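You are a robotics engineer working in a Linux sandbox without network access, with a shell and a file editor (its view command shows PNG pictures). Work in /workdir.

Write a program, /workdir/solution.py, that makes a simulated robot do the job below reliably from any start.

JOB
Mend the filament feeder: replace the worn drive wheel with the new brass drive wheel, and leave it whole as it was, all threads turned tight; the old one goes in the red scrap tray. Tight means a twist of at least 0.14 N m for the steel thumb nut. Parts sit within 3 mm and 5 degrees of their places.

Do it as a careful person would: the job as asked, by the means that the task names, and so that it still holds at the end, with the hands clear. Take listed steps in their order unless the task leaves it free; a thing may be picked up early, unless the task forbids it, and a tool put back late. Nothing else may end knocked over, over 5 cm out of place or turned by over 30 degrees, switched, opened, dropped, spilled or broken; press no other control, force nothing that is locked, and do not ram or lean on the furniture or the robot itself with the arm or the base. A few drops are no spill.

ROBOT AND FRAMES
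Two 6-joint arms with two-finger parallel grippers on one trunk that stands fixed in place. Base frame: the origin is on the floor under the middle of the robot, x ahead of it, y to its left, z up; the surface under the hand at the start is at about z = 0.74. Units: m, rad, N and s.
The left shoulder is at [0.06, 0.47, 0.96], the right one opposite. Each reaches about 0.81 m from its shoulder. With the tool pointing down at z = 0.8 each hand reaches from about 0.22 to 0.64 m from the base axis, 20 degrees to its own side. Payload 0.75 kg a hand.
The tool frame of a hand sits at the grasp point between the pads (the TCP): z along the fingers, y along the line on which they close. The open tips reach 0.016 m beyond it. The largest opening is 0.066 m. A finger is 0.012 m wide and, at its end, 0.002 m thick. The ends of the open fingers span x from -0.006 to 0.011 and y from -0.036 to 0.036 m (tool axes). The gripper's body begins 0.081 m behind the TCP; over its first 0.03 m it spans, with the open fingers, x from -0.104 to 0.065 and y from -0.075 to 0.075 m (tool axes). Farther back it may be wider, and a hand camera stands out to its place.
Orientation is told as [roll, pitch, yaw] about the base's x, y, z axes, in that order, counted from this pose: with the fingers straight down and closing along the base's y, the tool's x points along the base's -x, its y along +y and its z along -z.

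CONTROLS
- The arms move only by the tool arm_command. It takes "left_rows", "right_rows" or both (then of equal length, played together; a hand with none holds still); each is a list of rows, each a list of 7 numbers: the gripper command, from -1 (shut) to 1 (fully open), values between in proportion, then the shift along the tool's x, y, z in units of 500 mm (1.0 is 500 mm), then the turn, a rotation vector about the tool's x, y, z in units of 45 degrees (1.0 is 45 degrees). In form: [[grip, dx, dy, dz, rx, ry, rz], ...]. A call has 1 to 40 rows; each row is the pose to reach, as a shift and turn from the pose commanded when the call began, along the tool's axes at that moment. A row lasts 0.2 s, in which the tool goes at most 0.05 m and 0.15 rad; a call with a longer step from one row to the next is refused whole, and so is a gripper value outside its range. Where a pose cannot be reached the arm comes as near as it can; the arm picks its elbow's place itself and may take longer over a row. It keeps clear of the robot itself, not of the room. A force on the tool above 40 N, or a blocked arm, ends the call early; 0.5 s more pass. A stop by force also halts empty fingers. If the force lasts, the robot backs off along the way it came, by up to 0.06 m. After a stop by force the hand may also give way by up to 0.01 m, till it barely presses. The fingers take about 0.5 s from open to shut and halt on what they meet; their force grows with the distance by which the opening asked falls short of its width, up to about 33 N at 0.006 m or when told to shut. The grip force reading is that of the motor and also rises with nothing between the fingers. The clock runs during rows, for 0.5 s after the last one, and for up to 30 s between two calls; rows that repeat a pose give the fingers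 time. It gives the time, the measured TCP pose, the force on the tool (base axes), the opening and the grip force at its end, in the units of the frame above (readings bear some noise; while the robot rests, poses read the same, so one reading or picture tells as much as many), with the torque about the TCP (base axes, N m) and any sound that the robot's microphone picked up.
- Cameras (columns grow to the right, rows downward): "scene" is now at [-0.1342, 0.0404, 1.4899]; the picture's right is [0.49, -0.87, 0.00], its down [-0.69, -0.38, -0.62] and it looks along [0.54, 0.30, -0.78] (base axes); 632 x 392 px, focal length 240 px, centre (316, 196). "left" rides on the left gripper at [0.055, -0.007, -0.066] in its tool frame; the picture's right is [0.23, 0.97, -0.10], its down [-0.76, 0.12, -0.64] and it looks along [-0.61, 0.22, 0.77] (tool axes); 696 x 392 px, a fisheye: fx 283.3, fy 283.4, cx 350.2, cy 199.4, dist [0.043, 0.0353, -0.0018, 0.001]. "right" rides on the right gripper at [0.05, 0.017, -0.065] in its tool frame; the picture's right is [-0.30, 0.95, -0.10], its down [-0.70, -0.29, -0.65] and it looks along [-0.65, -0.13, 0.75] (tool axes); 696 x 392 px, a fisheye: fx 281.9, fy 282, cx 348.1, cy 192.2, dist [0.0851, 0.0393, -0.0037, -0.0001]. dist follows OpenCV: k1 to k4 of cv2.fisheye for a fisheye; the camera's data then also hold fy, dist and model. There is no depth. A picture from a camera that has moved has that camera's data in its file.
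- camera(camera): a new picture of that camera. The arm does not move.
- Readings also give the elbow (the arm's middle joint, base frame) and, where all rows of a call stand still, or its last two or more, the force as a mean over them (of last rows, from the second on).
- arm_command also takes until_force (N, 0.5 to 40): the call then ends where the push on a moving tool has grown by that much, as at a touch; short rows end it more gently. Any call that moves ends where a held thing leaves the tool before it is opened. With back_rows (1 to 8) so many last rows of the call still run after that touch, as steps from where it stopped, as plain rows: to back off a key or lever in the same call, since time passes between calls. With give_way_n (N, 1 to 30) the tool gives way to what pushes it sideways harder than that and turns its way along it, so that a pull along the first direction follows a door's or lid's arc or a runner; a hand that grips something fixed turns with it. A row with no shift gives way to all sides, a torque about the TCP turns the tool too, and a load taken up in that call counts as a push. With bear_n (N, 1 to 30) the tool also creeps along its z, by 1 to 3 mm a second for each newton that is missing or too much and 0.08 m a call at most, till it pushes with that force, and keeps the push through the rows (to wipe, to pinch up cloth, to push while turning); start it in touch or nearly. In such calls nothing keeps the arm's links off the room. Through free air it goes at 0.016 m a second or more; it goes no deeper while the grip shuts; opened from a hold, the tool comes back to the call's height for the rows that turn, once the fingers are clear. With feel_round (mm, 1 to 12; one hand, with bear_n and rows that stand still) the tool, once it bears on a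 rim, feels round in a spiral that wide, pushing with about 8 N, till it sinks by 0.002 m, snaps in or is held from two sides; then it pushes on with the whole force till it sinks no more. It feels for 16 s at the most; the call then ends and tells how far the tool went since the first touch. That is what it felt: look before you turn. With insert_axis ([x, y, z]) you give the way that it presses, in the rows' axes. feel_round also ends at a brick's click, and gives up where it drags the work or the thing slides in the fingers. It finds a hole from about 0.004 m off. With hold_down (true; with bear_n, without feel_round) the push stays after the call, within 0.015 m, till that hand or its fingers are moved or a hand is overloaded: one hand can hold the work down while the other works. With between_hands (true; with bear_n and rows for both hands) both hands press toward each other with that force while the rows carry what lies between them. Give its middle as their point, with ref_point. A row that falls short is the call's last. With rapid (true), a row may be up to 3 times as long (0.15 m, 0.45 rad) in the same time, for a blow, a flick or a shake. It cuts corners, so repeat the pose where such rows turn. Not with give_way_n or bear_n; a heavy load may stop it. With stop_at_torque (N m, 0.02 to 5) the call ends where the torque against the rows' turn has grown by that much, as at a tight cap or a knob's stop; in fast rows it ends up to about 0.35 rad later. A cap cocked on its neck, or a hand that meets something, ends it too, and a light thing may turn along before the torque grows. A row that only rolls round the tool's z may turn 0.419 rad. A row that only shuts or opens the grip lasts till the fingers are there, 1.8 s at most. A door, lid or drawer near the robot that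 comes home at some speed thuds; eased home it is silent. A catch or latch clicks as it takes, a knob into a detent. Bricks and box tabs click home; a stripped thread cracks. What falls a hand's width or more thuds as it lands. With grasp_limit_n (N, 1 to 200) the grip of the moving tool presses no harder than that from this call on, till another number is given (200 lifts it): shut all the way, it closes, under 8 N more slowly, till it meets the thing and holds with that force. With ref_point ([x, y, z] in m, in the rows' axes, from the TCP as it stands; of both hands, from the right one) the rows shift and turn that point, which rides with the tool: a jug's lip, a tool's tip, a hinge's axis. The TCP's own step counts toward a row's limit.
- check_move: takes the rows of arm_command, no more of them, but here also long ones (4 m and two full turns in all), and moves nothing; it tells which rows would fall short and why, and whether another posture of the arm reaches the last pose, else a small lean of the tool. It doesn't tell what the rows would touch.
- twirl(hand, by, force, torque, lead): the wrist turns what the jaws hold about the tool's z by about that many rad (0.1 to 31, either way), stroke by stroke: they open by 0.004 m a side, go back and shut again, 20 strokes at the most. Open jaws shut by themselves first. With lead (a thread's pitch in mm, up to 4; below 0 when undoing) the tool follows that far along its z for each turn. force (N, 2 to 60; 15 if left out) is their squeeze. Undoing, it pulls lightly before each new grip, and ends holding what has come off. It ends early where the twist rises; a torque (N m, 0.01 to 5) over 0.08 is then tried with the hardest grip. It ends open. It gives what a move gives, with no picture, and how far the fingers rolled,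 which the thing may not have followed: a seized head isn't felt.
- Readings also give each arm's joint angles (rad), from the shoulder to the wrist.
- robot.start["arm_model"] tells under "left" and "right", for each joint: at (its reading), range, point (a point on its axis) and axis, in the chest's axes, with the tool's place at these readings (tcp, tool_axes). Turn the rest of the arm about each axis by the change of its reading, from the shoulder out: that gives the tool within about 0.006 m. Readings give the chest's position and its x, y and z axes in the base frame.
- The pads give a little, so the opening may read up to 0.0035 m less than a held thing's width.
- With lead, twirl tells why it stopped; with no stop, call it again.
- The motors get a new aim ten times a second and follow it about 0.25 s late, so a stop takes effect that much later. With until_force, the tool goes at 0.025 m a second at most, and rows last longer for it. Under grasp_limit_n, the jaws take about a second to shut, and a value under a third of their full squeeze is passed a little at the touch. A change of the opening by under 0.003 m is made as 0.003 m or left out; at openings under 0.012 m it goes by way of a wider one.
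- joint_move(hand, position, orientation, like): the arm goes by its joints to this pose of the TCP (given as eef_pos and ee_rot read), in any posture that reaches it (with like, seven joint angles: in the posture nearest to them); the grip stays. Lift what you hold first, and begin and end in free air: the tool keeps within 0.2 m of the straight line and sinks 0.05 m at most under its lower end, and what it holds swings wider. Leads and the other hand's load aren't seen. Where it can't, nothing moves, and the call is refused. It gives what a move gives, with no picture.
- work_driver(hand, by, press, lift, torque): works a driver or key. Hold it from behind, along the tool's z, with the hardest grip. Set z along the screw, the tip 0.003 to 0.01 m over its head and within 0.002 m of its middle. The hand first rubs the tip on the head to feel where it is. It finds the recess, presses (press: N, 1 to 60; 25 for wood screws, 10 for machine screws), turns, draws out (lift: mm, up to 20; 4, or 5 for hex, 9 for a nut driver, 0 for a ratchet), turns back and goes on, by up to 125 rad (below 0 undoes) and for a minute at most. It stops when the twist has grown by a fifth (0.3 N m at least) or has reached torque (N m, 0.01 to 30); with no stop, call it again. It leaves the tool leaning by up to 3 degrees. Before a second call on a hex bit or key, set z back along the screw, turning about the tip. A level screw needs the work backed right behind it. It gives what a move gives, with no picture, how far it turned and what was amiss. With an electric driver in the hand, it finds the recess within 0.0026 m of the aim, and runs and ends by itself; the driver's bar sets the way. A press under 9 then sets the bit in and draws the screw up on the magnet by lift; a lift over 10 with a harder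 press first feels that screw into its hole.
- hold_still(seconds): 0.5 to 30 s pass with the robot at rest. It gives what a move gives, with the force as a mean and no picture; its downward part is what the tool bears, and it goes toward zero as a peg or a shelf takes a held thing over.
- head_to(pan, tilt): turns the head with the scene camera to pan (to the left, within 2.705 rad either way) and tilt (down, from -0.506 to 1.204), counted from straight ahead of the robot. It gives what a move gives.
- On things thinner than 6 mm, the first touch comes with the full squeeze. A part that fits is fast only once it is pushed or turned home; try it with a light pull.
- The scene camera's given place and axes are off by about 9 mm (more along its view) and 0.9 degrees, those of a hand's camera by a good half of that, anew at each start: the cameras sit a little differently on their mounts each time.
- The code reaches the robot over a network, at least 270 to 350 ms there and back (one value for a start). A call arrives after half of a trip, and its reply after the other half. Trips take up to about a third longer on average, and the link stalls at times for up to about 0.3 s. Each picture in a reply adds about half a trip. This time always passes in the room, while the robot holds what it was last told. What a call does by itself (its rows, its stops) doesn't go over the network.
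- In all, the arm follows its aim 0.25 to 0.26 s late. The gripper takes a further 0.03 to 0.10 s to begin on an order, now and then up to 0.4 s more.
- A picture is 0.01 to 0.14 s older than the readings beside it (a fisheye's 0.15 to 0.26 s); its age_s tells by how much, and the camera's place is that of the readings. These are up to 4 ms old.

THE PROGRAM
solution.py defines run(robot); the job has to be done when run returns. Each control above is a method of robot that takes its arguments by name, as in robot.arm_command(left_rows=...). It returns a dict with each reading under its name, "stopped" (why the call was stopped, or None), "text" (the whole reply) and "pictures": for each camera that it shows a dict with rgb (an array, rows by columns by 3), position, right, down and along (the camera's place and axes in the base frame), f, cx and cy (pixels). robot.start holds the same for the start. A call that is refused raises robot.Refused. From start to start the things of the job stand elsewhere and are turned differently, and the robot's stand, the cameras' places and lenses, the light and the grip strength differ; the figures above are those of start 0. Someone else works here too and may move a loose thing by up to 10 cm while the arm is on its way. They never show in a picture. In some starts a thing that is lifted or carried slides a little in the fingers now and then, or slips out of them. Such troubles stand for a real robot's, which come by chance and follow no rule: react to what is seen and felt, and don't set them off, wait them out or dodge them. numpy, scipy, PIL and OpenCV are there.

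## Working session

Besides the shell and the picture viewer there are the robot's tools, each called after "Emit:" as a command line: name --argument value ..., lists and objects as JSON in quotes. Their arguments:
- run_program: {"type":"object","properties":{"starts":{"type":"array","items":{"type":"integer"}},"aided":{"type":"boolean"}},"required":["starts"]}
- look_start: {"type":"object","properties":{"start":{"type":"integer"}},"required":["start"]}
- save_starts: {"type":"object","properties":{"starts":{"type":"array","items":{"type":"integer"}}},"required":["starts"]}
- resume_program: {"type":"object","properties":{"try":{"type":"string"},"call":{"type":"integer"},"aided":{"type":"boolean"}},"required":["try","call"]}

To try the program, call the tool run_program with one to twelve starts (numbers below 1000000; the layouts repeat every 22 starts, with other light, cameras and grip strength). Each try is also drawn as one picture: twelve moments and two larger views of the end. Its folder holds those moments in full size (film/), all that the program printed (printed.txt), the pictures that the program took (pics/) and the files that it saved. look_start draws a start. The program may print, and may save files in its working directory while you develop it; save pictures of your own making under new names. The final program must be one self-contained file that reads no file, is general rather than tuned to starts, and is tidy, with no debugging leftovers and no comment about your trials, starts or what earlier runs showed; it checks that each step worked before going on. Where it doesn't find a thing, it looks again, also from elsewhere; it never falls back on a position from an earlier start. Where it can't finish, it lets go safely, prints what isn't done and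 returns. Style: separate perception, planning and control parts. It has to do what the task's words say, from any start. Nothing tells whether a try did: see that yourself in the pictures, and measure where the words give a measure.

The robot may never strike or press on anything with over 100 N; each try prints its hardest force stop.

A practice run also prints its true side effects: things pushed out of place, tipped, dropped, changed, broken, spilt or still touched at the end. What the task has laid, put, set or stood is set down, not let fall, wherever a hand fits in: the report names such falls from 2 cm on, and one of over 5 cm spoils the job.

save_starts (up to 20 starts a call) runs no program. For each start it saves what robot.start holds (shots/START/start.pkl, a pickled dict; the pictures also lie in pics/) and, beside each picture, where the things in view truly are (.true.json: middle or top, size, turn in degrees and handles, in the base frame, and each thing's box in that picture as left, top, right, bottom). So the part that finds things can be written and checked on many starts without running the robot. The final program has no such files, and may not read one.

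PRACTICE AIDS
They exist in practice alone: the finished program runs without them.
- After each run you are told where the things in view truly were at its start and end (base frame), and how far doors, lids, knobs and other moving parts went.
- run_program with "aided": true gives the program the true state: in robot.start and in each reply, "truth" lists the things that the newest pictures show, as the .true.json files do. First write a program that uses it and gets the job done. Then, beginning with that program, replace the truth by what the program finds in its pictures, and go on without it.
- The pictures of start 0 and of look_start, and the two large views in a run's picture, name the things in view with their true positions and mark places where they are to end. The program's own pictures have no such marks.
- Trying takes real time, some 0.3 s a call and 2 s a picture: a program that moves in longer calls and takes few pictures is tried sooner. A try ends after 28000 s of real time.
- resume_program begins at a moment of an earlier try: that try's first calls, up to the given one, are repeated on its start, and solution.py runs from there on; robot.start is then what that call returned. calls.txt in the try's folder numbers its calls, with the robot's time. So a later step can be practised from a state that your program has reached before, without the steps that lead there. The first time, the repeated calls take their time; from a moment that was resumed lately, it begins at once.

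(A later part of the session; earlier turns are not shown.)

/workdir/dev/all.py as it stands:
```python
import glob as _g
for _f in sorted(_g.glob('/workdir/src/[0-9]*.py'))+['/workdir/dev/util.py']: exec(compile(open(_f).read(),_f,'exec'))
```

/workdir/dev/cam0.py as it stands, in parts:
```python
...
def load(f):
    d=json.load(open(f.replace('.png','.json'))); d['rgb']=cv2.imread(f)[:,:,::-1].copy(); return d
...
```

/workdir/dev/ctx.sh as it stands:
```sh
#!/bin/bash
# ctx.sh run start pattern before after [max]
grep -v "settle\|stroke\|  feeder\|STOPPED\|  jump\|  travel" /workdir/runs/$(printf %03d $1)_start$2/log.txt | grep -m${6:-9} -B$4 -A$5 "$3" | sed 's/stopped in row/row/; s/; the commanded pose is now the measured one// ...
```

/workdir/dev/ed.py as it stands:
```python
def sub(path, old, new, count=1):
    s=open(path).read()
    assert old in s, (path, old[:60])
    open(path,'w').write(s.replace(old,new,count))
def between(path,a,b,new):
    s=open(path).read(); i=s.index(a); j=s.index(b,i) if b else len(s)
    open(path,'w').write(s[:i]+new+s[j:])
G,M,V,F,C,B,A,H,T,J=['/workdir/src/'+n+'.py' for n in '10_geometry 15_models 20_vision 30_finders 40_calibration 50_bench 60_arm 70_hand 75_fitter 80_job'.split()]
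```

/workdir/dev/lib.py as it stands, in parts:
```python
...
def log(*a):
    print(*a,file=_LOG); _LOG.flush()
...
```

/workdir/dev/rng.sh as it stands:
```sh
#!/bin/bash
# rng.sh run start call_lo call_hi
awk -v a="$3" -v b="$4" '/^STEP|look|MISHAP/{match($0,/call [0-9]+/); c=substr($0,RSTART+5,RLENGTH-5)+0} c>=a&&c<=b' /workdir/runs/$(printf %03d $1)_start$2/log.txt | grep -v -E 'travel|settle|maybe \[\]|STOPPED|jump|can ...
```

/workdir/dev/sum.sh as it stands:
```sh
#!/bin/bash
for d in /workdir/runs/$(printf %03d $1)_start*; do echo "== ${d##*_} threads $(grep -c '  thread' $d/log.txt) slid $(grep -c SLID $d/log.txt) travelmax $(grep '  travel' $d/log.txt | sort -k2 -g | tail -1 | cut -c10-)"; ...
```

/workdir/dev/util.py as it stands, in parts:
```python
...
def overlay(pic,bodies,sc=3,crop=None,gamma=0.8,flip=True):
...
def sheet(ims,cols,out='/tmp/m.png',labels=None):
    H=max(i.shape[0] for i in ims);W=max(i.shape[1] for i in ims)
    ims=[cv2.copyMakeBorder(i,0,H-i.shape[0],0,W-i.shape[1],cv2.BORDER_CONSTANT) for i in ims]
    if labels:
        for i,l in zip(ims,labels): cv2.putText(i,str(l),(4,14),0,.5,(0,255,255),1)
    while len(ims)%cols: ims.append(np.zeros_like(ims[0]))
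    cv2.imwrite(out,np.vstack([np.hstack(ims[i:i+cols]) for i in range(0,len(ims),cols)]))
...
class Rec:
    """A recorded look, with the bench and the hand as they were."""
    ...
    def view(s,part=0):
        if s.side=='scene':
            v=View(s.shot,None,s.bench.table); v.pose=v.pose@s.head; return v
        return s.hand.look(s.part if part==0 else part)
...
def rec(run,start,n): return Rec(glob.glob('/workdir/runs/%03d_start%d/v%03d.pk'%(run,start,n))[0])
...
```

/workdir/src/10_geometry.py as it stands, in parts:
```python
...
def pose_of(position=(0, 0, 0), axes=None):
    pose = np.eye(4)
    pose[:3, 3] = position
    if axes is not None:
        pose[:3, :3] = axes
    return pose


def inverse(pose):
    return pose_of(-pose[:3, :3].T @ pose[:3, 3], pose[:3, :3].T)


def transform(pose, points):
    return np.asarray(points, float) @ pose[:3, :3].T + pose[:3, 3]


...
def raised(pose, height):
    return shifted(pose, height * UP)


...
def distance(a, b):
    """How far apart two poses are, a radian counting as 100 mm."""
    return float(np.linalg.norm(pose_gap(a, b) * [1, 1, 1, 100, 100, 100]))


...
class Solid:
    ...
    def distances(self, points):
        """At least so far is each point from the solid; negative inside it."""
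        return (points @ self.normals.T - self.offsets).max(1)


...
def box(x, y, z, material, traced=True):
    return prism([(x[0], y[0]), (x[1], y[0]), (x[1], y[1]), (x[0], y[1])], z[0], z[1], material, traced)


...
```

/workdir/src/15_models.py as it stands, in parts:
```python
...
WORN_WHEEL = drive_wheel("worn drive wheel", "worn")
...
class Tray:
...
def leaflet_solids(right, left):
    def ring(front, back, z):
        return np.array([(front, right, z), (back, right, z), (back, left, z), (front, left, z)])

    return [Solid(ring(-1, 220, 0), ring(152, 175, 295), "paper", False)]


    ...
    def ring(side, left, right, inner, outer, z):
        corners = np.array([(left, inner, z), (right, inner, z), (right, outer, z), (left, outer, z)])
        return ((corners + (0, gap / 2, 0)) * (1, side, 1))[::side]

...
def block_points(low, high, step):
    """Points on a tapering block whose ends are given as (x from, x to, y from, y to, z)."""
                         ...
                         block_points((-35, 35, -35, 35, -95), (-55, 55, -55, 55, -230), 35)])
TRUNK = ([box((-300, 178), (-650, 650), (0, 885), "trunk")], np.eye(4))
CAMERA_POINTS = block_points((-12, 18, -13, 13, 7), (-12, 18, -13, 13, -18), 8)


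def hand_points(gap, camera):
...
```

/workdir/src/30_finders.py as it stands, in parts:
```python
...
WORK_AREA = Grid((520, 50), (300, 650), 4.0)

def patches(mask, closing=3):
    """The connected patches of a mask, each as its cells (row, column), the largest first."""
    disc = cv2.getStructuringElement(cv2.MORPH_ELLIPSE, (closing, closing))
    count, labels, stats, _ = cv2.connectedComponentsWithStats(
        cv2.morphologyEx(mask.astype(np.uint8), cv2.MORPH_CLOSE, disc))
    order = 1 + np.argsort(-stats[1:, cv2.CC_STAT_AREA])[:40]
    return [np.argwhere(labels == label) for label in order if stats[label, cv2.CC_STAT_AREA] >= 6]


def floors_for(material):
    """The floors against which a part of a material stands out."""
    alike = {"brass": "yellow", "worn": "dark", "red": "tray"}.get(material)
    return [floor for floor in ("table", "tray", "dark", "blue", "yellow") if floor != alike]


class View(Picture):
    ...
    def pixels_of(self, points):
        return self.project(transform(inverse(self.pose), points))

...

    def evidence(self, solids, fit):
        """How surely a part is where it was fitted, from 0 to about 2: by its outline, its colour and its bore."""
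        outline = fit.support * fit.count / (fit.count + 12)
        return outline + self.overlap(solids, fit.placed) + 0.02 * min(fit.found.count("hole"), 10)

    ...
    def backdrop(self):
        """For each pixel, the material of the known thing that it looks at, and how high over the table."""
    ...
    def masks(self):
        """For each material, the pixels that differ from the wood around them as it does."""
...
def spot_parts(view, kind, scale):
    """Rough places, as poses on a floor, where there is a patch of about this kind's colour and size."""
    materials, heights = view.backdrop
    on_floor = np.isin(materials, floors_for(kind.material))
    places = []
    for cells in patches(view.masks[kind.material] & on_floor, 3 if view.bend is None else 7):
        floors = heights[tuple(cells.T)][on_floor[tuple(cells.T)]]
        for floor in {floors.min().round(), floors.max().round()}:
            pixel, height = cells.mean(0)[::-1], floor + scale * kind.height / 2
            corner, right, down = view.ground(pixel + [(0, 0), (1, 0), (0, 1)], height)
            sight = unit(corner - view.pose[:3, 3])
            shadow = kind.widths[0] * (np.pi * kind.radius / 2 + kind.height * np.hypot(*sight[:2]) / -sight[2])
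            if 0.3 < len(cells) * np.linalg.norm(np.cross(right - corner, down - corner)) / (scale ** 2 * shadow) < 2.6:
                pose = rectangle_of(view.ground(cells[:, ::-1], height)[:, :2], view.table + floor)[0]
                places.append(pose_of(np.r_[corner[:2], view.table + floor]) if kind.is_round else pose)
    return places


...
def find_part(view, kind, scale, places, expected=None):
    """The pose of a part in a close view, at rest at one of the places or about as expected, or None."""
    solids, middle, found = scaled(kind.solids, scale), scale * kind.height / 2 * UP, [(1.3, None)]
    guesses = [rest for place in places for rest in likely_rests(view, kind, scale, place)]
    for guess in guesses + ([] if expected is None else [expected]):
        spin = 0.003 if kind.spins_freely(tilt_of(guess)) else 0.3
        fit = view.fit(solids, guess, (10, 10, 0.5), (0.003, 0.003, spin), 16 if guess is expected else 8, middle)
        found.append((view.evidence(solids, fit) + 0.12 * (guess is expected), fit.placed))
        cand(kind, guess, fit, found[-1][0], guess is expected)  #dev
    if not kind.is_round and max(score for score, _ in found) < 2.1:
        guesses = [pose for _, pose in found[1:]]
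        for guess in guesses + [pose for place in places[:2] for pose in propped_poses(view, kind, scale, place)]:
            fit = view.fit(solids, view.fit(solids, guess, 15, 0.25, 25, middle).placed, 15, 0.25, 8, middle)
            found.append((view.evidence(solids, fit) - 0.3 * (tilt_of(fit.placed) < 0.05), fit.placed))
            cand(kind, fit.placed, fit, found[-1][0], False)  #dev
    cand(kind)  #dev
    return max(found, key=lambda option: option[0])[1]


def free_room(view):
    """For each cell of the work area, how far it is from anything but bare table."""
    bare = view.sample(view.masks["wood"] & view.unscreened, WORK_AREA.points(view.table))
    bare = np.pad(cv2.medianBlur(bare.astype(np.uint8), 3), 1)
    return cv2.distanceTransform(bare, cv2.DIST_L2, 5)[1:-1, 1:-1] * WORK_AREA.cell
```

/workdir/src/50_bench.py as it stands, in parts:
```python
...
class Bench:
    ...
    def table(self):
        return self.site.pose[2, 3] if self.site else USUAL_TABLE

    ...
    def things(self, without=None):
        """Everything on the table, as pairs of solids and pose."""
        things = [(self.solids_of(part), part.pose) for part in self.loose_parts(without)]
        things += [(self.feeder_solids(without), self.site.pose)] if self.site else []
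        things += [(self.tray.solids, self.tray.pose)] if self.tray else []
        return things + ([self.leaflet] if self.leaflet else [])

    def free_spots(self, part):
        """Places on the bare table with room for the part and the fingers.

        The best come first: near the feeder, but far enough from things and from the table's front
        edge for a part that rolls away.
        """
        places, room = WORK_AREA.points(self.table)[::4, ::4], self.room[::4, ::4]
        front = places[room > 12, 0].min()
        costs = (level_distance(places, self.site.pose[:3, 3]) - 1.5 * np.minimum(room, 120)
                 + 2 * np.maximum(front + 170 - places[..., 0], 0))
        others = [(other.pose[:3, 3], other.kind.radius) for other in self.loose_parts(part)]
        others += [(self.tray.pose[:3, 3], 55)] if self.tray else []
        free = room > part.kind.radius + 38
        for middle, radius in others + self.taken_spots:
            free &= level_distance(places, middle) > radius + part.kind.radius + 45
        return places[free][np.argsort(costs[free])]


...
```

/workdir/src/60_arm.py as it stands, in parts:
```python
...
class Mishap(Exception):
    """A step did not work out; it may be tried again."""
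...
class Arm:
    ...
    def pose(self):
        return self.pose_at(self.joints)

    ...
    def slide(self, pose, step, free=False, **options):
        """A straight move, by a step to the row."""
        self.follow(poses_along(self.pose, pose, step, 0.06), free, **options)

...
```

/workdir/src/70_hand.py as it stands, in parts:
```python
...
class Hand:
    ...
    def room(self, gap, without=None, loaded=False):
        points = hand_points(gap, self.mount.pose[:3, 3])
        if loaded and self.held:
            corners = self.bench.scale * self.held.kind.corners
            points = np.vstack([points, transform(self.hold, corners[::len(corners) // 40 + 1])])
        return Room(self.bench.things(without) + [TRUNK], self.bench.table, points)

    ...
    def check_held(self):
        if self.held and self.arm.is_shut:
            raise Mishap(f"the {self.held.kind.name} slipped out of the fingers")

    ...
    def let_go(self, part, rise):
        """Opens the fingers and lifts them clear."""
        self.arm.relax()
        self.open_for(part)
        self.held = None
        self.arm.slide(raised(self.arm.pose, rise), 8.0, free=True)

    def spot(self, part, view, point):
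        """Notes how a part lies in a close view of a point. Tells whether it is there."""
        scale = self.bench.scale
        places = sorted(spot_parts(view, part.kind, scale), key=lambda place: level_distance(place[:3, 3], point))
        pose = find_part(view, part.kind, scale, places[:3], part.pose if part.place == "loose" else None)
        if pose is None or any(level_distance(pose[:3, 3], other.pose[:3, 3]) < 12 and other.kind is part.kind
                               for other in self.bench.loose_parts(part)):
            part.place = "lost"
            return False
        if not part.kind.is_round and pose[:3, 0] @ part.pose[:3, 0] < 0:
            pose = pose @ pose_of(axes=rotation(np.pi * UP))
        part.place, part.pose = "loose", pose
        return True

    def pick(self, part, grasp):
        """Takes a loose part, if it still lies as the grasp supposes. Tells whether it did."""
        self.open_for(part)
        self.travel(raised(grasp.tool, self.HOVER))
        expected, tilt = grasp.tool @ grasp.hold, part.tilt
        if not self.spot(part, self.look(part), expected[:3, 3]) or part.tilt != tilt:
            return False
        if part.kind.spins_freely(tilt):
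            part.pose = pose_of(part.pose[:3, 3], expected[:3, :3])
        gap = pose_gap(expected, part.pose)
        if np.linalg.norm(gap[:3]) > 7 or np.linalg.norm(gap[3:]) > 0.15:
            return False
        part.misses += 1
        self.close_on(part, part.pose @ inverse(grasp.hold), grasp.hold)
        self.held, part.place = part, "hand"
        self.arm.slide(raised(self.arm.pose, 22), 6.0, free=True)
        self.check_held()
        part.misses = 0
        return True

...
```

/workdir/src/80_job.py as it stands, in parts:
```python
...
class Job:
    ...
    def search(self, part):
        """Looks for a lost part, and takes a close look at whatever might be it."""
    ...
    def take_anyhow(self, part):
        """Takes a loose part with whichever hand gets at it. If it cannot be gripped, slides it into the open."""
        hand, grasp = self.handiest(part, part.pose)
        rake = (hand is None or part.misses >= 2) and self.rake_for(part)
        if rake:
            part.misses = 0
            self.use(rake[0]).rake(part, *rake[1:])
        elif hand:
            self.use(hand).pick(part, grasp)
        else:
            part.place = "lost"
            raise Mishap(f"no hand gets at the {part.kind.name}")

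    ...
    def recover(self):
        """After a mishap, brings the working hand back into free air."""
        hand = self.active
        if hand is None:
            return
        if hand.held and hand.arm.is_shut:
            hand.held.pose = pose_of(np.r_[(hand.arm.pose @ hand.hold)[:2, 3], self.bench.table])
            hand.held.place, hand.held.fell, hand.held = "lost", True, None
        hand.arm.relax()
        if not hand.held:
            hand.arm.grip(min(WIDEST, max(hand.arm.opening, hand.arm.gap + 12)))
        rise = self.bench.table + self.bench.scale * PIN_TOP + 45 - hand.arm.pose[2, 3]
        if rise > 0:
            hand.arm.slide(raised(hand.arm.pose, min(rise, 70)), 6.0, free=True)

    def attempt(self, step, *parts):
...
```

```bash
cd /workdir && dev/sum.sh 33 | sed 's/ call [0-9]*$//' | uniq -c | tr -s ' ' | cut -c1-120; cat runs/033*/log.txt | grep -c DROPPED
```

```text
 1 == start1 threads 0 slid 5 travelmax 11.3
 1 drop['cover']call row 8 the held thing left the tool
 3 regain['whitegear'] the white gear is nowhere to be seen
 1 regain['whitegear'] GAVE UP white gear
 1 regain['worndrive the worn drive wheel could not be taken the right way
 1 regain['worndrive row 6 the force on the tool changed by as much as was asked; the commanded pose now lies on the row
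 1 regain['worndrive the worn drive wheel could not be taken the right way
 1 regain['worndrive GAVE UP worn drive wheel
 1 regain['brassdrive something is in the way of the brass drive wheel
 1 == start11 threads 0 slid 5 travelmax 14.4
 1 drop['thumbnut'] row 10 the held thing left the tool
 3 regain['whitegear'] the white gear is nowhere to be seen
 1 regain['whitegear'] GAVE UP white gear
 3 regain['brassdrive the brass drive wheel is nowhere to be seen
 1 regain['brassdrive GAVE UP brass drive wheel
 1 == start12 threads 0 slid 1 travelmax 10.8
 3 regain['whitegear'] the white gear is nowhere to be seen
 1 regain['whitegear'] GAVE UP white gear
 1 == start14 threads 0 slid 1 travelmax 11.3
 3 regain['whitegear'] the white gear is nowhere to be seen
 1 regain['whitegear'] GAVE UP white gear
 3 regain['worndrive row 6 the force on the tool passed its limit at 40 N (the readings are from after the stop)
 1 regain['worndrive GAVE UP worn drive wheel
 2 stand_clear[]call row 6 the force on the tool passed its limit at 40 N (the readings are from after the stop)
 1 stand_clear[]call row 5 the force on the tool passed its limit at 40 N (the readings are from after the stop)
 1 drop['brassdrive row 4 the force on the tool passed its limit at 44 N (the readings are from after the stop)
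 1 drop['brassdrive row 4 the force on the tool passed its limit at 46 N (the readings are from after the stop)
 1 drop['brassdrive row 5 the force on the tool passed its limit at 63 N (the readings are from after the stop)
 1 drop['brassdrive GAVE UP brass drive wheel
 1 stand_clear[]call row 4 the force on the tool passed its limit at 60 N (the readings are from after the stop)
 2 stand_clear[]call row 6 the force on the tool passed its limit at 40 N (the readings are from after the stop)
 1 == start15 threads 0 slid 0 travelmax 11.4
 3 regain['thumbnut'] the thumb nut is nowhere to be seen
 1 regain['thumbnut'] GAVE UP thumb nut
 3 regain['thumbnut'] the thumb nut is nowhere to be seen
 1 regain['thumbnut'] GAVE UP thumb nut
 1 regain['cover']call the fingers did not get down beside the cover
 3 regain['worndrive no hand gets at the worn drive wheel
 1 regain['worndrive GAVE UP worn drive wheel
 3 regain['brassdrive the brass drive wheel is nowhere to be seen
 1 regain['brassdrive GAVE UP brass drive wheel
 1 == start3 threads 0 slid 1 travelmax 12.8
 1 == start5 threads 0 slid 1 travelmax 10.1
 1 regain['thumbnut'] the thumb nut is nowhere to be seen
 1 regain['thumbnut'] row 11 (right hand): the force on the tool passed its limit at 40 N (the readings are from after t
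 1 regain['thumbnut'] row 13 (right hand): the force on the tool passed its limit at 40 N (the readings are from after t
 1 regain['thumbnut'] GAVE UP thumb nut
 3 regain['worndrive the fingers did not close on the worn drive wheel
 1 regain['worndrive GAVE UP worn drive wheel
 1 == start9 threads 0 slid 2 travelmax 11.9
 1 regain['redhand the red hand wheel could not be taken the right way
 2 regain['worndrive the worn drive wheel is nowhere to be seen
 1 regain['worndrive row 7 the force on the tool changed by as much as was asked; the commanded pose now lies on the row
 1 regain['worndrive GAVE UP worn drive wheel
102
```

```bash
cd /workdir && cat > dev/gave.py <<'E'
import glob,re,sys
for f in sorted(glob.glob('runs/%03d_start*/log.txt'%int(sys.argv[1]))):
    L=open(f).read().splitlines(); last=-1
    for i,l in enumerate(L):
        if l.startswith('GAVE'):
            j=max(k for k in range(i) if L[k].startswith('DROPPED'))
            if j==last: continue
            last=j; ev=[]
            for m in L[j:i]:
                e=None
                if m.startswith('  look') and 'true' in m: e=' '.join(m[m.index('true'):].replace('true','').replace('.','').replace('tilt ','t').split()); n=m.split()[1]
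                if m.startswith('  rake'): e='RAKE'
                if m.startswith('  gripped'): e='GRIP'
                if m.startswith('  down'): e='DOWN'
                if m.startswith('MISHAP'): e='M'
                if e and (not ev or ev[-1].split('@')[0]!=e or e.isupper()): ev.append(e+('@'+n if '[' in e else ''))
            print(f[5:-8],l[8:],'line',j,re.search(r'call \d+',L[j+1]+L[j+2]).group(0),':',' '.join(ev)[:330])
E
python dev/gave.py 33
```

```text
033_start1 white gear line 693 call 710 : M M M
033_start1 worn drive wheel line 1297 call 1168 : [-1612 -734 4] t90@296 [-1584 -726 4] t90@297 GRIP DOWN RAKE M RAKE M RAKE M
033_start11 white gear line 712 call 744 : [-2107 440 10] t90@125 [-2136 437 10] t90@126 M M M
033_start11 brass drive wheel line 1475 call 1337 : [ 153 -177 741] t90@337 M [ 153 -177 741] t90@363 M [ 153 -177 741] t90@391 M
033_start12 white gear line 558 call 596 : M M M
033_start14 white gear line 873 call 866 : [ 420 1089 1] t180@175 M M M
033_start14 worn drive wheel line 1487 call 1322 : [496 106 795] t0@350 GRIP M M M
033_start15 thumb nut line 153 call 167 : [677 844 14] t180 [502 84 853] t0@28 [502 84 853] t0@33 M [502 84 853] t0@98 M [502 84 853] t0@169 M
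033_start15 thumb nut line 959 call 850 : M M M
033_start15 worn drive wheel line 1861 call 1570 : [635 -13 756] t99@484 M [635 -13 756] t99@494 M [635 -13 756] t99@496 RAKE [635 -13 756] t95@499 M
033_start15 brass drive wheel line 1997 call 1683 : M M M
033_start5 thumb nut line 216 call 221 : [ 113 1991 13] t90 [574 175 851] t0@38 [574 175 851] t0@79 [ 113 1991 13] t90 [574 175 851] t0@95 M [574 175 851] t0@96 M [574 175 851] t0@130 M
033_start5 worn drive wheel line 1079 call 997 : M M RAKE M
033_start9 worn drive wheel line 793 call 789 : M M RAKE M
```

```bash
cd /workdir && dev/rng.sh 33 14 1322 1345 | head -24; cat dev/tr.py; python dev/tr.py 33 14 1328 1346; grep -n "force on the tool" runs/033_start5/log.txt | grep MISHAP | grep -o 'call [0-9]*'
```

```text
STEP regain ['worn drive wheel'] call 1322
 look 350 left call 1325 t 3445 true [496. 106. 795.] tilt 0
 feeder [-0.27 -0.62 -0.6 2.46 1.09 -0.42] sup 0.98 n 178
 on seat worn drive wheel [0.05 0.05 0.67] sup 0.19 n 4 e 0.30 lean 0.10 roll 0.86
 look 351 left call 1327 t 3448 true [496. 106. 795.] tilt 0
 feeder [-0.52 -0.32 -0.81 3.99 1.43 -0.94] sup 0.98 n 173
 on seat worn drive wheel [ 0.12 0.12 -0.65] sup 0.14 n 5 e 0.28 lean 0.10 roll 0.86
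 look 352 right call 1330 t 3459 true [496. 106. 795.] tilt 0
 maybe [[494, 126, 733], [464, 83, 793], [548, 51, 733], [509, 33, 784], [492, 101, 784], [569, 116, 733], [517, 76, 793], [663, -45, 733], [656, 144,
 look 353 right call 1332 t 3463 true [496. 106. 795.] tilt 0
 cand [494. 106. 784.] t0 s0.94/47 e1.72 | [486. 101. 794.] t99 s0.68/38 e1.33 | [492. 107. 806.] t180 s0.58/30 e1.20
 fetch loose tilt 0.00 lean 0.00
 look 354 left call 1335 t 3477 true [496. 106. 795.] tilt 0
 cand *[495. 106. 784.] t0 s1.00/53 e2.06 | [495. 106. 784.] t0 s1.00/53 e1.94 | [495. 114. 794.] t99 s0.81/38 e1.56
 closing worn drive wheel [0.61 0.08 0.28] lean 0.30 roll 1.29 slack 59
 gripped worn drive wheel gap 12.1 [ 2.95 -0.11 0.04]
MISHAP a move was stopped (stopped in row 6 (left hand): the force on the tool passed its limit at 40 N (the readings are from after the stop); the co
STEP regain ['worn drive wheel'] call 1341
MISHAP a move was stopped (stopped in row 6 (left hand): the force on the tool passed its limit at 40 N (the readings are from after the stop); the co
STEP regain ['worn drive wheel'] call 1345
import sys,pickle,numpy as np
np.set_printoptions(suppress=True,linewidth=200,precision=1)
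run,start,lo,hi=map(int,sys.argv[1:5])
f=open('runs/%03d_start%d/trace.pks'%(run,start),'rb')
while True:
    try: r=pickle.load(f)
    except EOFError: break
    if lo<=r['call']<=hi: print(r['call'],r['hand'][0],len(r['aims']),'aim',r['aims'][-1][:3,3],'pos',1000*np.array(r['pos']),'F',r['force'],'Tz %.2f'%r['torque'][2],'gap %.1f'%r['gap'],(r['stopped'] or '')[:60])
1328 l 22 aim [297.1 472.2 933.7] pos [293.9 470.7 932.6] F [0.1 0.3 1.5] Tz -0.05 gap 29.0 
1329 r 24 aim [445.   27.2 919.8] pos [443.2  25.5 901.7] F [ 1.1  0.6 -0.9] Tz 0.04 gap 66.1 
1331 r 10 aim [456.7  83.1 850.6] pos [453.   78.1 829.3] F [-4.3 -7.9  0.3] Tz -0.03 gap 66.1 
1333 r 24 aim [ 304.6 -401.5  932.2] pos [ 301.5 -402.2  928.1] F [-1.3  0.9 -0.2] Tz -0.04 gap 66.1 
1334 l 28 aim [497.5 107.  857.9] pos [493.1 110.6 843.4] F [-0.6  0.3  0.7] Tz 0.00 gap 29.0 
1336 l 9 aim [498.4 107.2 825.8] pos [493.8 109.4 811.5] F [-0.1 -0.8  0.4] Tz 0.08 gap 29.0 
1337 l 2 aim [498.4 107.2 825.8] pos [496.1 109.4 811.2] F [ 2.6 -2.4 -1.2] Tz 0.05 gap 12.1 
1338 l 7 aim [500.9 107.2 848. ] pos [495.5 109.2 811.8] F [  6.6  -6.8 -26.2] Tz -0.13 gap 12.1 
1339 l 23 aim [411.6 181.7 805.2] pos [496.5 108.3 811.7] F [-1.4  0.7  0.2] Tz 0.04 gap 12.1 stopped in row 6 (left hand): the force on the tool passed i
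1340 l 1 aim [502.  105.9 828.1] pos [496.5 108.3 811.6] F [-1.8  0.8  0.4] Tz 0.03 gap 12.1 
1341 l 15 aim [501.1 106.9 898. ] pos [496.6 108.3 811.8] F [ 1.5 -0.5 -0.1] Tz -0.05 gap 12.1 stopped in row 8 (left hand): the force on the tool passed i
1343 l 22 aim [411.6 181.7 805.2] pos [497.  107.7 811.7] F [-2.2  0.7 -1. ] Tz 0.05 gap 12.1 stopped in row 6 (left hand): the force on the tool passed i
1344 l 1 aim [502.6 105.1 828.1] pos [496.9 107.7 811.7] F [-1.9  1.5  0.1] Tz 0.02 gap 12.1 
1345 l 15 aim [501.6 106.2 898.3] pos [497.1 107.7 811.8] F [ 2.4 -1.1 -0.8] Tz 0.00 gap 12.1 stopped in row 7 (left hand): the force on the tool passed i
call 431
call 502
```

```bash
cd /workdir && python dev/tr.py 33 5 428 432; python dev/tr.py 33 5 500 503; dev/rng.sh 33 5 424 431 | head; echo; dev/rng.sh 33 5 997 1030 | head -30; echo; dev/rng.sh 33 9 789 805 | head -20; ls runs/033_start1/film | head -20
```

```text
428 l 34 aim [667.9  64.6 875.6] pos [664.5  67.2 851.9] F [ 0.3  0.1 -1. ] Tz -0.01 gap 65.7 
430 l 27 aim [305.2 467.9 932.2] pos [302.2 468.1 928.7] F [-0.8 -1.  -0.3] Tz 0.04 gap 65.7 
431 r 16 aim [ 552.6 -571.   825.8] pos [ 510.9 -511.4  853. ] F [ 6.4 -0.9 -1.2] Tz 0.09 gap 66.0 stopped in row 11 (right hand): the force on the tool passed
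432 r 1 aim [ 514.5 -511.2  861.9] pos [ 510.6 -511.3  853. ] F [ 5.  -0.5 -0.9] Tz 0.05 gap 66.0 
501 l 30 aim [303.8 466.7 931.6] pos [301.7 466.7 928.5] F [-0.6 -1.1  0.9] Tz 0.02 gap 65.7 
502 r 19 aim [ 610.4 -587.2  828.6] pos [ 556.4 -507.2  870.5] F [ 7.2 -0.3 -0.5] Tz 0.09 gap 66.0 stopped in row 13 (right hand): the force on the tool passed
503 r 1 aim [ 559.5 -507.9  880.9] pos [ 556.  -507.   870.6] F [ 7.  -0.3 -0.7] Tz 0.06 gap 66.0 
 look 127 left call 425 t 1134 true [574. 175. 851.] tilt 0
 cand [779. 48. 748.] t47 s0.44/7 e0.99 | [774. 44. 748.] t47 s0.33/6 e0.97 | [774. 36. 748.] t47 s0.41/7 e0.97
 look 128 left call 427 t 1142 true [574. 175. 851.] tilt 0
 cand [754. 222. 743.] t0 s0.42/13 e0.78 | [749. 216. 748.] t47 s0.50/13 e0.74 | [759. 220. 753.] t90 s0.32/10 e0.73
 look 129 left call 429 t 1151 true [574. 175. 851.] tilt 0
 cand [775. 36. 748.] t47 s0.57/8 e1.11 | [757. 260. 748.] t47 s0.61/19 e1.02 | [782. 37. 743.] t0 s0.38/12 e1.00
MISHAP a move was stopped (stopped in row 11 (right hand): the force on the tool passed its limit at 40 N (the readings are from after the stop); the 

STEP regain ['worn drive wheel'] call 998
 look 244 right call 1001 t 2600 
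 maybe [[598, 221, 805], [626, 206, 743], [553, 150, 797], [580, 318, 743], [516, 207, 805], [766, -13, 743]]
 look 245 left call 1005 t 2613 
 cand [592. 199. 815.] t99 s0.44/19 e1.16 | [591. 200. 815.] t99 s0.44/17 e1.07 | [583. 198. 805.] t0 s0.39/19 e1.06
 look 246 left call 1007 t 2622 
 cand [610. 206. 743.] t0 s0.61/17 e1.04 | [611. 193. 753.] t99 s0.57/17 e1.01 | [608. 207. 766.] t180 s0.43/10 e0.96
 look 247 left call 1009 t 2631 
 cand [582. 201. 828.] t180 s0.42/26 e1.06 | [593. 199. 815.] t99 s0.39/16 e1.03 | [592. 202. 815.] t99 s0.42/16 e1.02
 look 248 left call 1011 t 2636 
 cand [583. 202. 815.] t99 s0.44/16 e1.08 | [571. 203. 828.] t180 s0.36/15 e1.05 | [578. 188. 815.] t99 s0.52/14 e1.01
 look 249 scene call 1014 t 2641 
 maybe [[217, 385, 743], [215, 559, 743], [391, 165, 743], [778, 17, 743], [427, 56, 743], [645, 275, 743], [589, 255, 797], [604, 301, 743]]
 look 250 left call 1016 t 2648 
 cand [757. 221. 753.] t99 s0.82/9 e1.20 | [758. 200. 753.] t99 s0.91/10 e1.16 | [766. 201. 753.] t99 s0.90/9 e1.10
 look 251 left call 1018 t 2653 
 cand [573. 211. 815.] t99 s0.47/18 e1.11 | [574. 208. 815.] t99 s0.43/16 e1.06 | [573. 215. 815.] t99 s0.31/12 e0.98
 look 252 left call 1020 t 2660 
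 look 253 left call 1022 t 2663 
 cand [572. 188. 815.] t99 s0.44/20 e0.98 | [566. 194. 815.] t99 s0.50/16 e0.97 | [583. 208. 815.] t99 s0.33/13 e0.92
 look 254 left call 1024 t 2669 
 maybe [[612, 212, 743], [596, 239, 805], [753, 231, 743], [533, 172, 743], [770, 63, 743], [551, -510, 743]]
 look 255 left call 1026 t 2674 
 cand [569. 199. 828.] t180 s0.47/21 e1.17 | [570. 197. 805.] t0 s0.37/16 e1.08 | [565. 209. 815.] t99 s0.52/22 e1.07
 look 256 left call 1028 t 2682 
 cand [601. 207. 815.] t99 s0.47/28 e1.16 | [598. 202. 807.] t99 s0.47/19 e1.13 | [603. 205. 815.] t99 s0.43/23 e1.12
 look 257 left call 1030 t 2691 

STEP regain ['worn drive wheel'] call 789
 look 143 right call 792 t 1848 
 maybe [[584, 117, 734], [529, 80, 793], [507, 167, 734], [480, 123, 784], [567, 51, 734], [625, 114, 734], [650, 228, 734]]
 look 144 left call 796 t 1860 
 cand [651. 144. 734.] t0 s0.78/14 e0.58 | [644. 130. 743.] t99 s0.50/8 e0.54 | [649. 143. 755.] t180 s0.65/11 e0.51
 look 145 left call 798 t 1866 
 cand [534. 76. 802.] t99 s0.48/14 e0.98 | [516. 83. 802.] t99 s0.38/15 e0.92 | [638. 131. 743.] t99 s0.52/14 e0.76
 look 146 left call 800 t 1874 
 cand [543. 70. 793.] t99 s0.56/18 e1.18 | [542. 72. 793.] t99 s0.52/22 e1.16 | [536. 73. 805.] t180 s0.45/22 e1.08
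 look 147 left call 803 t 1887 
 cand [546. 136. 793.] t99 s0.22/16 e0.78 | [533. 133. 805.] t180 s0.11/12 e0.56 | [517. 121. 793.] t99 s0.16/6 e0.54
 look 148 scene call 805 t 1894 
 maybe [[217, -536, 734], [588, 133, 734], [541, 124, 784], [585, 76, 734], [529, 71, 793], [270, -592, 734], [380, 23, 734], [648, 201, 734], [473, 5
00_0s.png
01_260s.png
02_972s.png
03_1921s.png
04_2590s.png
05_3310s.png
06_4364s.png
07_4814s.png
08_5347s.png
09_6068s.png
10_6666s.png
11_7066s.png
```

```bash
cd /workdir && cat > /tmp/a.py <<'E'
exec(open('dev/all.py').read())
ims=[overlay(rec(33,5,249).view(),[],1,flip=False),cv2.resize(cv2.imread('runs/033_start1/film/11_7066s.png'),(632,392)),overlay(rec(33,5,244).view(),[],1),overlay(rec(33,9,143).view(),[],1),overlay(rec(33,9,145).view(),[],1),overlay(rec(33,14,354).view(),[],1)]
sheet(ims,2)
E
python /tmp/a.py
```

```text
(no output)
```

View /tmp/m.png

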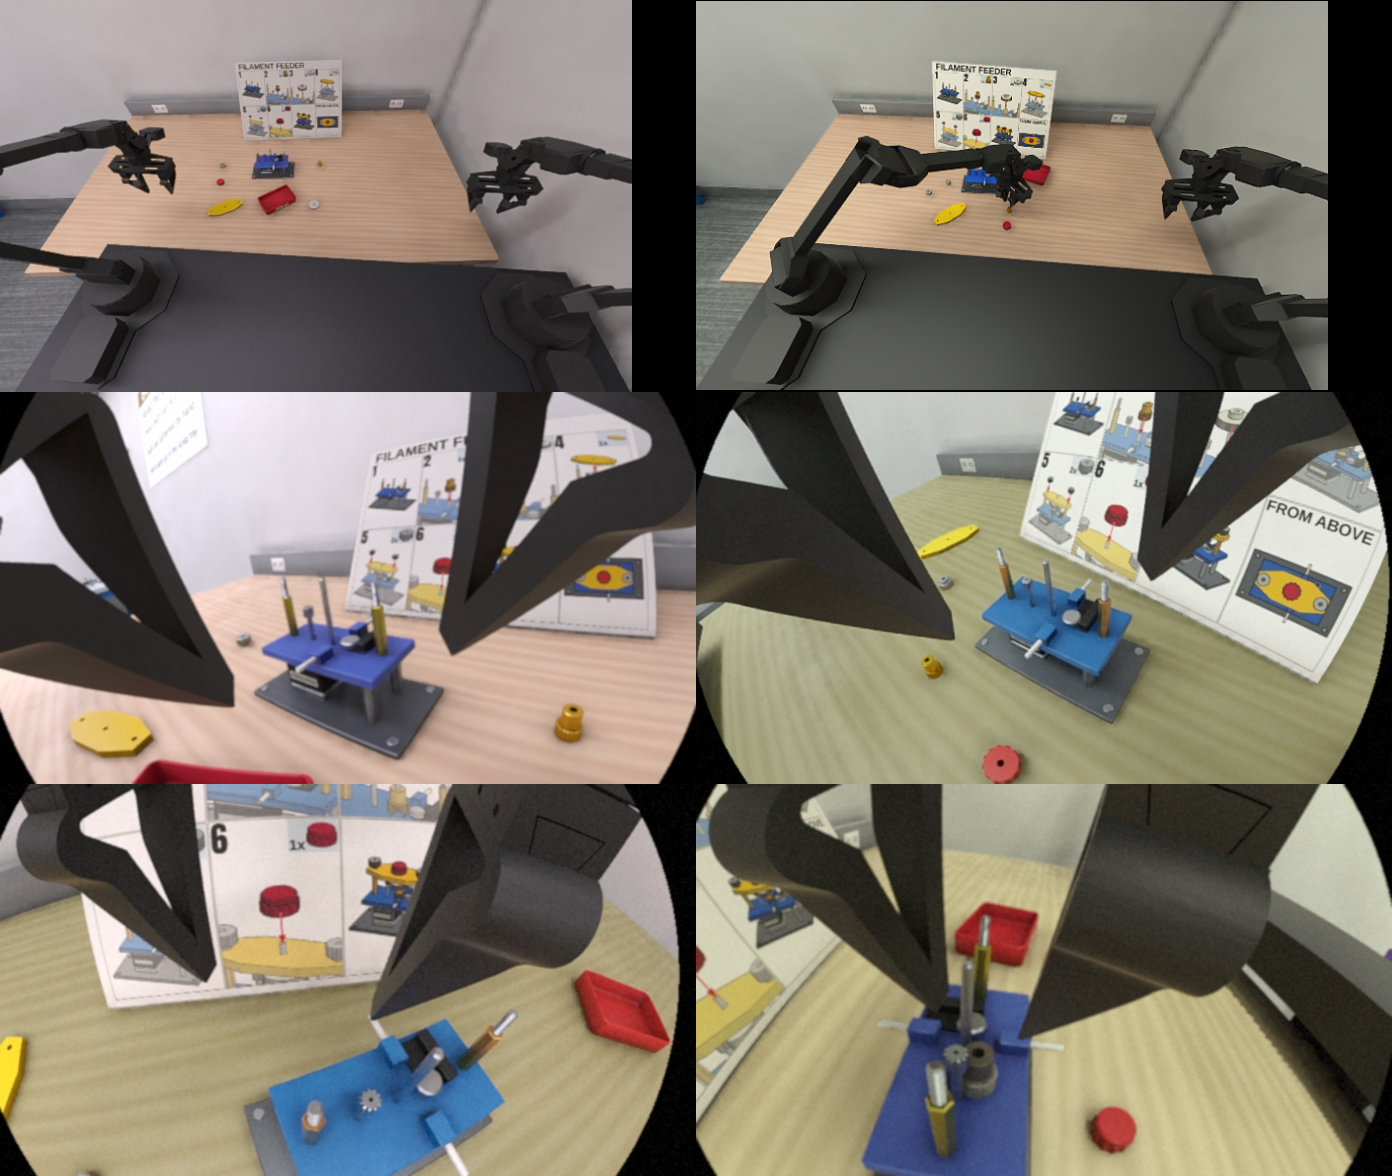

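```bash
cd /workdir && cat > /tmp/e.py <<'E'
exec(open('dev/ed.py').read())
sub(B,'''    def free_spots(self, part):''','''    def surroundings(self):
        """What else a hand keeps off: the robot's trunk, and whatever lies beyond the ends of the table."""
        if self.room is None:
            return [TRUNK], np.eye(4)
        across = WORK_AREA.places[self.room > 20, 1]
        ends = (across.min() - 400, across.min() - 50), (across.max() + 50, across.max() + 400)
        return [TRUNK] + [box((0, 1000), end, (0, 1500), "wall") for end in ends], np.eye(4)

    def free_spots(self, part):''')
sub(M,'TRUNK = ([box((-300, 178), (-650, 650), (0, 885), "trunk")], np.eye(4))\nCAMERA_POINTS = block_points((-12, 18, -13, 13, 7), (-12, 18, -13, 13, -18), 8)\n','CAMERA_POINTS = block_points((-12, 18, -13, 13, 7), (-12, 18, -13, 13, -18), 8)\nTRUNK = box((-300, 178), (-650, 650), (0, 885), "trunk")\n')
sub(H,'self.bench.things(without) + [TRUNK]','self.bench.things(without) + [self.bench.surroundings()]')
sub(H,'''        self.held, part.place = part, "hand"
        self.arm.slide(raised(self.arm.pose, 22), 6.0, free=True)
        self.check_held()
''','''        self.held, part.place, start = part, "hand", self.arm.pose
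        self.arm.slide(raised(start, 22), 6.0, free=True)
        self.check_held()
        if distance(self.arm.pose, start) < 11:
            part.place, part.misses = "lost", part.misses + 1
            self.let_go(part, self.HOVER)
            raise Mishap(f"the {part.kind.name} is caught under something")
''')
sub(F,'''    def evidence(self, solids, fit):''','''    def is_free(self, points):
        """Whether none of the points lies inside a known thing."""
        points = transform(inverse(self.pose), points)
        return all(solid.distances(transform(inverse(screen.pose), points)).min() > 0
                   for screen in self.screens for solid in screen.solids)

    def evidence(self, solids, fit):''')
sub(F,'''    return max(found, key=lambda option: option[0])[1]
''','''    core = middle + 0.4 * (scale * kind.corners - middle)
    found.sort(key=lambda option: -option[0])
    return next(pose for _, pose in found if pose is None or view.is_free(transform(pose, core)))
''')
sub(J,'''        if rise > 0:
            hand.arm.slide(raised(hand.arm.pose, min(rise, 70)), 6.0, free=True)
''','''        if rise > 0:
            hand.rise_by(min(rise, 70))
''')
sub(H,'''    def spot(self, part, view, point):''','''    def rise_by(self, height):
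        """Goes straight up. A held part that does not come along is let go."""
        part, start = self.held, self.arm.pose
        self.arm.slide(raised(start, min(height, 22)), 6.0, free=True)
        if part and distance(self.arm.pose, start) < min(height, 22) - 11:
            part.place, part.pose, part.misses = "lost", self.arm.pose @ self.hold, part.misses + 1
            self.let_go(part, self.HOVER)
            raise Mishap(f"the {part.kind.name} is caught under something")
        if height > 22:
            self.arm.slide(raised(start, height), 6.0, free=True)

    def spot(self, part, view, point):''')
between(H,'''        self.held, part.place, start = part, "hand", self.arm.pose''','''        part.misses = 0
''','''        self.held, part.place = part, "hand"
        self.rise_by(22)
        self.check_held()
''')
E
python /tmp/e.py; cat > /tmp/a.py <<'E'
exec(open('dev/all.py').read())
VERBOSE=False
for d in sorted(glob.glob('runs/03[0-3]_start*')):
    r0=[Rec(f) for f in sorted(glob.glob(d+'/v*.pk'))[4:7]]; r=[x for x in r0 if x.side=='scene'][-1]
    r2=Rec(sorted(glob.glob(d+'/v*.pk'))[16]); hs=[pickle.load(open(f,'rb')).get('head') for f in sorted(glob.glob(d+'/v*.pk'))[8:18]]; hs=[h for h in hs if h is not None]
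    r.head=hs[0]; r.bench=r2.bench; room=free_room(r.view()); y=WORK_AREA.places[room>20,1]; print(d[5:],y.min(),y.max(),end='; ')
print()
for run,s,ns in ((32,0,[57]),(32,4,[219,220,222,224]),(32,8,[112,113,114,115]),(32,10,[224,225,226]),(33,14,[353,354]),(33,5,range(245,290)),(33,9,range(144,200))):
    o=[]
    for n in ns:
        r=rec(run,s,n)
        if r.side=='scene' or r.part is not r.bench.worn: continue
        r.bench.leaflet=(leaflet_solids(*r.leaflet[0][[0,2],1]),r.leaflet[1]); r.part.place='lost'; C=[0]
        def cand(kind,guess=None,fit=None,col=None,exp=None):
            if fit is not None: C.append(col)
        ok=r.hand.spot(r.part,r.view(),r.tool[:3,3]+r.tool[:3,2]*80)
        if ok or len(ns)<9: o.append((n,'%.2f'%max(C),ok and r.part.pose[:3,3].round().tolist()))
    print(run,s,o)
E
python /tmp/a.py
```

```text
030_start1 -532.0 680.0; 030_start12 -568.0 680.0; 030_start13 -500.0 680.0; 030_start17 -544.0 680.0; 030_start4 -508.0 680.0; 030_start5 -496.0 680.0; 030_start6 -580.0 680.0; 030_start9 -576.0 680.0; 031_start0 -496.0 680.0; 031_start2 -520.0 680.0; 031_start4 -508.0 680.0; 031_start6 -580.0 680.0; 031_start7 -580.0 680.0; 031_start8 -516.0 680.0; 032_start0 -496.0 680.0; 032_start10 -580.0 680.0; 032_start13 -500.0 680.0; 032_start4 -508.0 680.0; 032_start7 -580.0 680.0; 032_start8 -512.0 680.0; 033_start1 -536.0 680.0; 033_start11 -548.0 680.0; 033_start12 -568.0 680.0; 033_start14 -580.0 680.0; 033_start15 -568.0 680.0; 033_start3 -580.0 680.0; 033_start5 -496.0 680.0; 033_start9 -576.0 680.0; 
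32 0 [(57, '1.74', [366.0, 184.0, 763.0])]
32 4 [(219, '1.27', False), (220, '0.91', False), (222, '0.98', False), (224, '0.97', False)]
32 8 [(112, '1.23', False), (113, '1.50', [521.0, 193.0, 808.0]), (114, '0.00', False), (115, '1.53', [522.0, 194.0, 808.0])]
32 10 [(224, '1.26', False), (225, '1.20', False), (226, '0.99', False)]
33 14 [(353, '1.72', [494.0, 106.0, 784.0]), (354, '1.94', [495.0, 106.0, 784.0])]
33 5 []
33 9 []
```

```bash
cd /workdir && cat > /tmp/a.py <<'E'
exec(open('dev/all.py').read())
VERBOSE=False; ims=[]
for run,s,n,tp in ((32,4,220,(575,218,743)),(32,4,222,(575,218,743)),(32,4,224,(575,218,743)),(32,10,226,(628,101,754)),(32,8,114,(521,193,812))):
    r=rec(run,s,n); r.bench.leaflet=(leaflet_solids(*r.leaflet[0][[0,2],1]),r.leaflet[1]); v=r.view()
    c=v.pixels_of(np.array(tp,float)).round().astype(int); sl=np.s_[max(c[1]-55,0):c[1]+55,c[0]-55:c[0]+55]
    m=(v.masks['worn']*255).astype(np.uint8); f=((~np.isin(v.backdrop[0],floors_for('worn')))*160).astype(np.uint8)
    ims.append(cv2.resize(np.vstack([overlay(v,[],1,flip=False)[sl],np.dstack([f,f*0,m])[sl]]),None,fx=2.5,fy=2.5))
    print(n,[p[:3,3].round().tolist() for p in spot_parts(v,WORN_WHEEL,r.bench.scale)])
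sheet(ims,5)
E
python /tmp/a.py
```

```text
220 [[531.0, 197.0, 734.0], [439.0, 125.0, 734.0], [660.0, -515.0, 734.0], [623.0, -535.0, 734.0]]
222 [[446.0, 224.0, 734.0], [478.0, 203.0, 787.0], [533.0, 193.0, 734.0]]
224 [[533.0, 193.0, 734.0]]
226 [[557.0, 63.0, 742.0], [548.0, 98.0, 794.0]]
114 []
```

View /tmp/m.png

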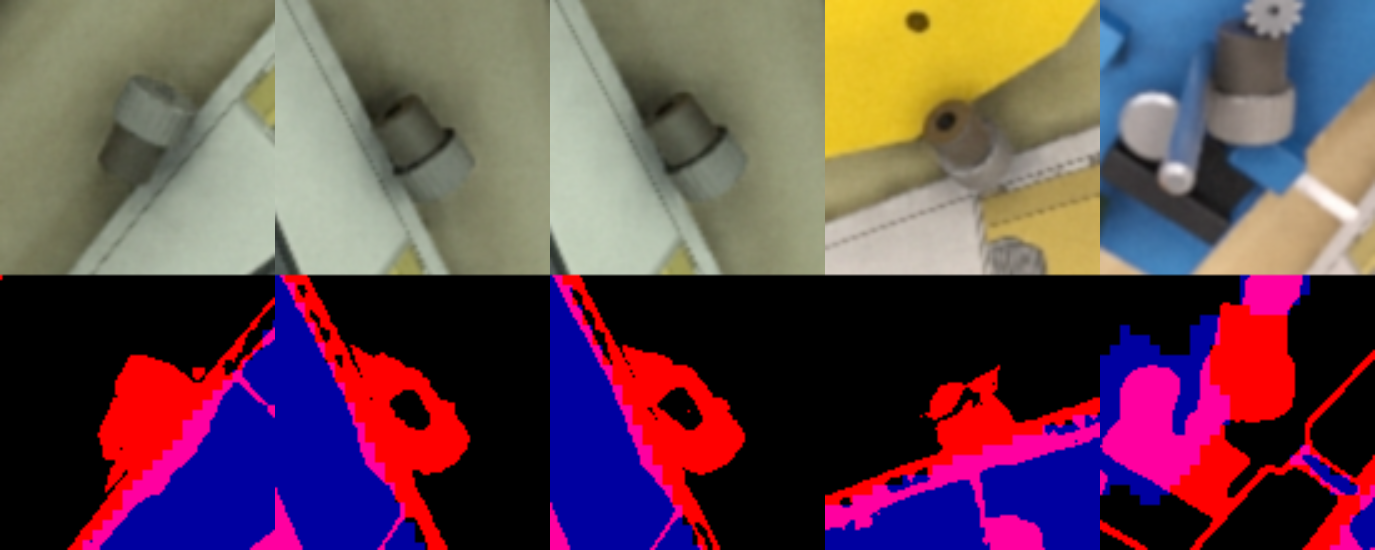

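```bash
cd /workdir && cat > /tmp/e.py <<'E'
exec(open('dev/ed.py').read())
sub(M,'ring(-1, 220, 0), ring(152,','ring(-3, 220, 0), ring(152,')
between(F,'def patches(','    order = 1 +','''def patches(mask, closing=3, opening=1):
    """The connected patches of a mask, less thin streaks, each as its cells (row, column), the largest first."""
    mask = mask.astype(np.uint8)
    for operation, size in ((cv2.MORPH_CLOSE, closing), (cv2.MORPH_OPEN, opening)):
        mask = cv2.morphologyEx(mask, operation, cv2.getStructuringElement(cv2.MORPH_ELLIPSE, (size, size)))
    _, labels, stats, _ = cv2.connectedComponentsWithStats(mask)
''')
sub(F,'''    places = []
    for cells in patches(view.masks[kind.material] & on_floor, 3 if view.bend is None else 7):
        floors = heights[tuple(cells.T)][on_floor[tuple(cells.T)]]
        for floor in {floors.min().round(), floors.max().round()}:
''','''    mask, places = view.masks[kind.material] & on_floor, []
    for cells in patches(mask, 3) if view.bend is None else patches(mask, 7, 15) + patches(mask, 7, 7) + patches(mask, 7):
        floors = np.unique(heights[tuple(cells.T)][on_floor[tuple(cells.T)]].round())
        for floor in {*floors[:1], *floors[-1:]}:
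''')
sub(F,'''                places.append(pose_of(np.r_[corner[:2], view.table + floor]) if kind.is_round else pose)
    return places
''','''                pose = pose_of(np.r_[corner[:2], view.table + floor]) if kind.is_round else pose
                if all(distance(pose, other) > 5 for other in places):
                    places.append(pose)
    return places
''')
E
python /tmp/e.py; cat > /tmp/a.py <<'E'
exec(open('dev/all.py').read())
VERBOSE=False
for run,s,ns in ((32,0,[57]),(32,4,[219,220,222,224]),(32,8,[112,113,114,115]),(32,10,[224,225,226]),(33,14,[353,354]),(33,5,range(245,290)),(33,9,range(144,200))):
    o=[]
    for n in ns:
        r=rec(run,s,n)
        if r.side=='scene' or r.part is not r.bench.worn: continue
        r.bench.leaflet=(leaflet_solids(*r.leaflet[0][[0,2],1]),r.leaflet[1]); r.part.place='lost'; C=[0]
        def cand(kind,guess=None,fit=None,col=None,exp=None):
            if fit is not None: C.append(col)
        ok=r.hand.spot(r.part,r.view(),r.tool[:3,3]+r.tool[:3,2]*80)
        if ok or len(ns)<9: o.append((n,'%.2f'%max(C),ok and r.part.pose[:3,3].round().tolist()))
    print(run,s,o)
E
python /tmp/a.py; dev/ctx.sh 33 9 "could not be taken" 70 0 1 | grep -E "fetch|rake|true|down" | cut -c1-110 | tail -32
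```

```text
32 0 [(57, '1.76', [366.0, 185.0, 763.0])]
32 4 [(219, '1.31', [571.0, 230.0, 744.0]), (220, '1.27', False), (222, '1.13', False), (224, '1.09', False)]
32 8 [(112, '1.22', False), (113, '1.09', False), (114, '1.56', [523.0, 194.0, 808.0]), (115, '1.53', [522.0, 194.0, 808.0])]
32 10 [(224, '1.32', [547.0, 106.0, 812.0]), (225, '1.22', False), (226, '1.33', [622.0, 98.0, 752.0])]
33 14 [(353, '1.73', [494.0, 106.0, 784.0]), (354, '1.95', [494.0, 106.0, 784.0])]
33 5 []
33 9 []
 fetch loose tilt 0.00 lean 0.00
 look 46 left call 148 t 353 true [509. 117. 840.] tilt 146
 fetch loose tilt 1.57 lean 0.70
 look 47 left call 150 t 358 true [509. 117. 840.] tilt 146
 look 48 right call 153 t 370 true [509. 117. 840.] tilt 146
 look 49 left call 157 t 384 true [509. 117. 840.] tilt 146
 fetch loose tilt 3.14 lean 0.70
 look 50 left call 160 t 392 true [509. 117. 840.] tilt 146
 look 52 left call 165 t 406 true [509. 117. 840.] tilt 146
 look 53 left call 167 t 411 true [509. 117. 840.] tilt 146
 fetch loose tilt 0.00 lean 0.00
 look 54 left call 170 t 417 true [509. 117. 840.] tilt 146
 fetch loose tilt 1.57 lean 0.70
 look 55 left call 172 t 422 true [509. 117. 840.] tilt 146
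 look 56 right call 175 t 434 true [509. 117. 840.] tilt 146
 look 57 left call 179 t 448 true [509. 117. 840.] tilt 146
 look 58 left call 181 t 451 true [509. 117. 840.] tilt 146
 fetch loose tilt 0.00 lean 0.00
 look 59 left call 184 t 457 true [509. 117. 840.] tilt 146
 fetch loose tilt 1.57 lean 0.70
 look 60 left call 186 t 462 true [509. 117. 840.] tilt 146
 look 61 right call 189 t 474 true [509. 117. 840.] tilt 146
 look 62 left call 193 t 488 true [509. 117. 840.] tilt 146
 look 63 left call 195 t 492 true [509. 117. 840.] tilt 146
 fetch loose tilt 3.14 lean 0.70
 look 64 left call 198 t 500 true [509. 117. 840.] tilt 146
 look 66 left call 203 t 514 true [509. 117. 840.] tilt 146
 look 67 left call 205 t 519 true [509. 117. 840.] tilt 146
 fetch loose tilt 0.00 lean 0.00
 look 68 left call 208 t 525 true [509. 117. 840.] tilt 146
 fetch loose tilt 1.57 lean 0.70
 look 69 left call 210 t 530 true [509. 117. 840.] tilt 146
```

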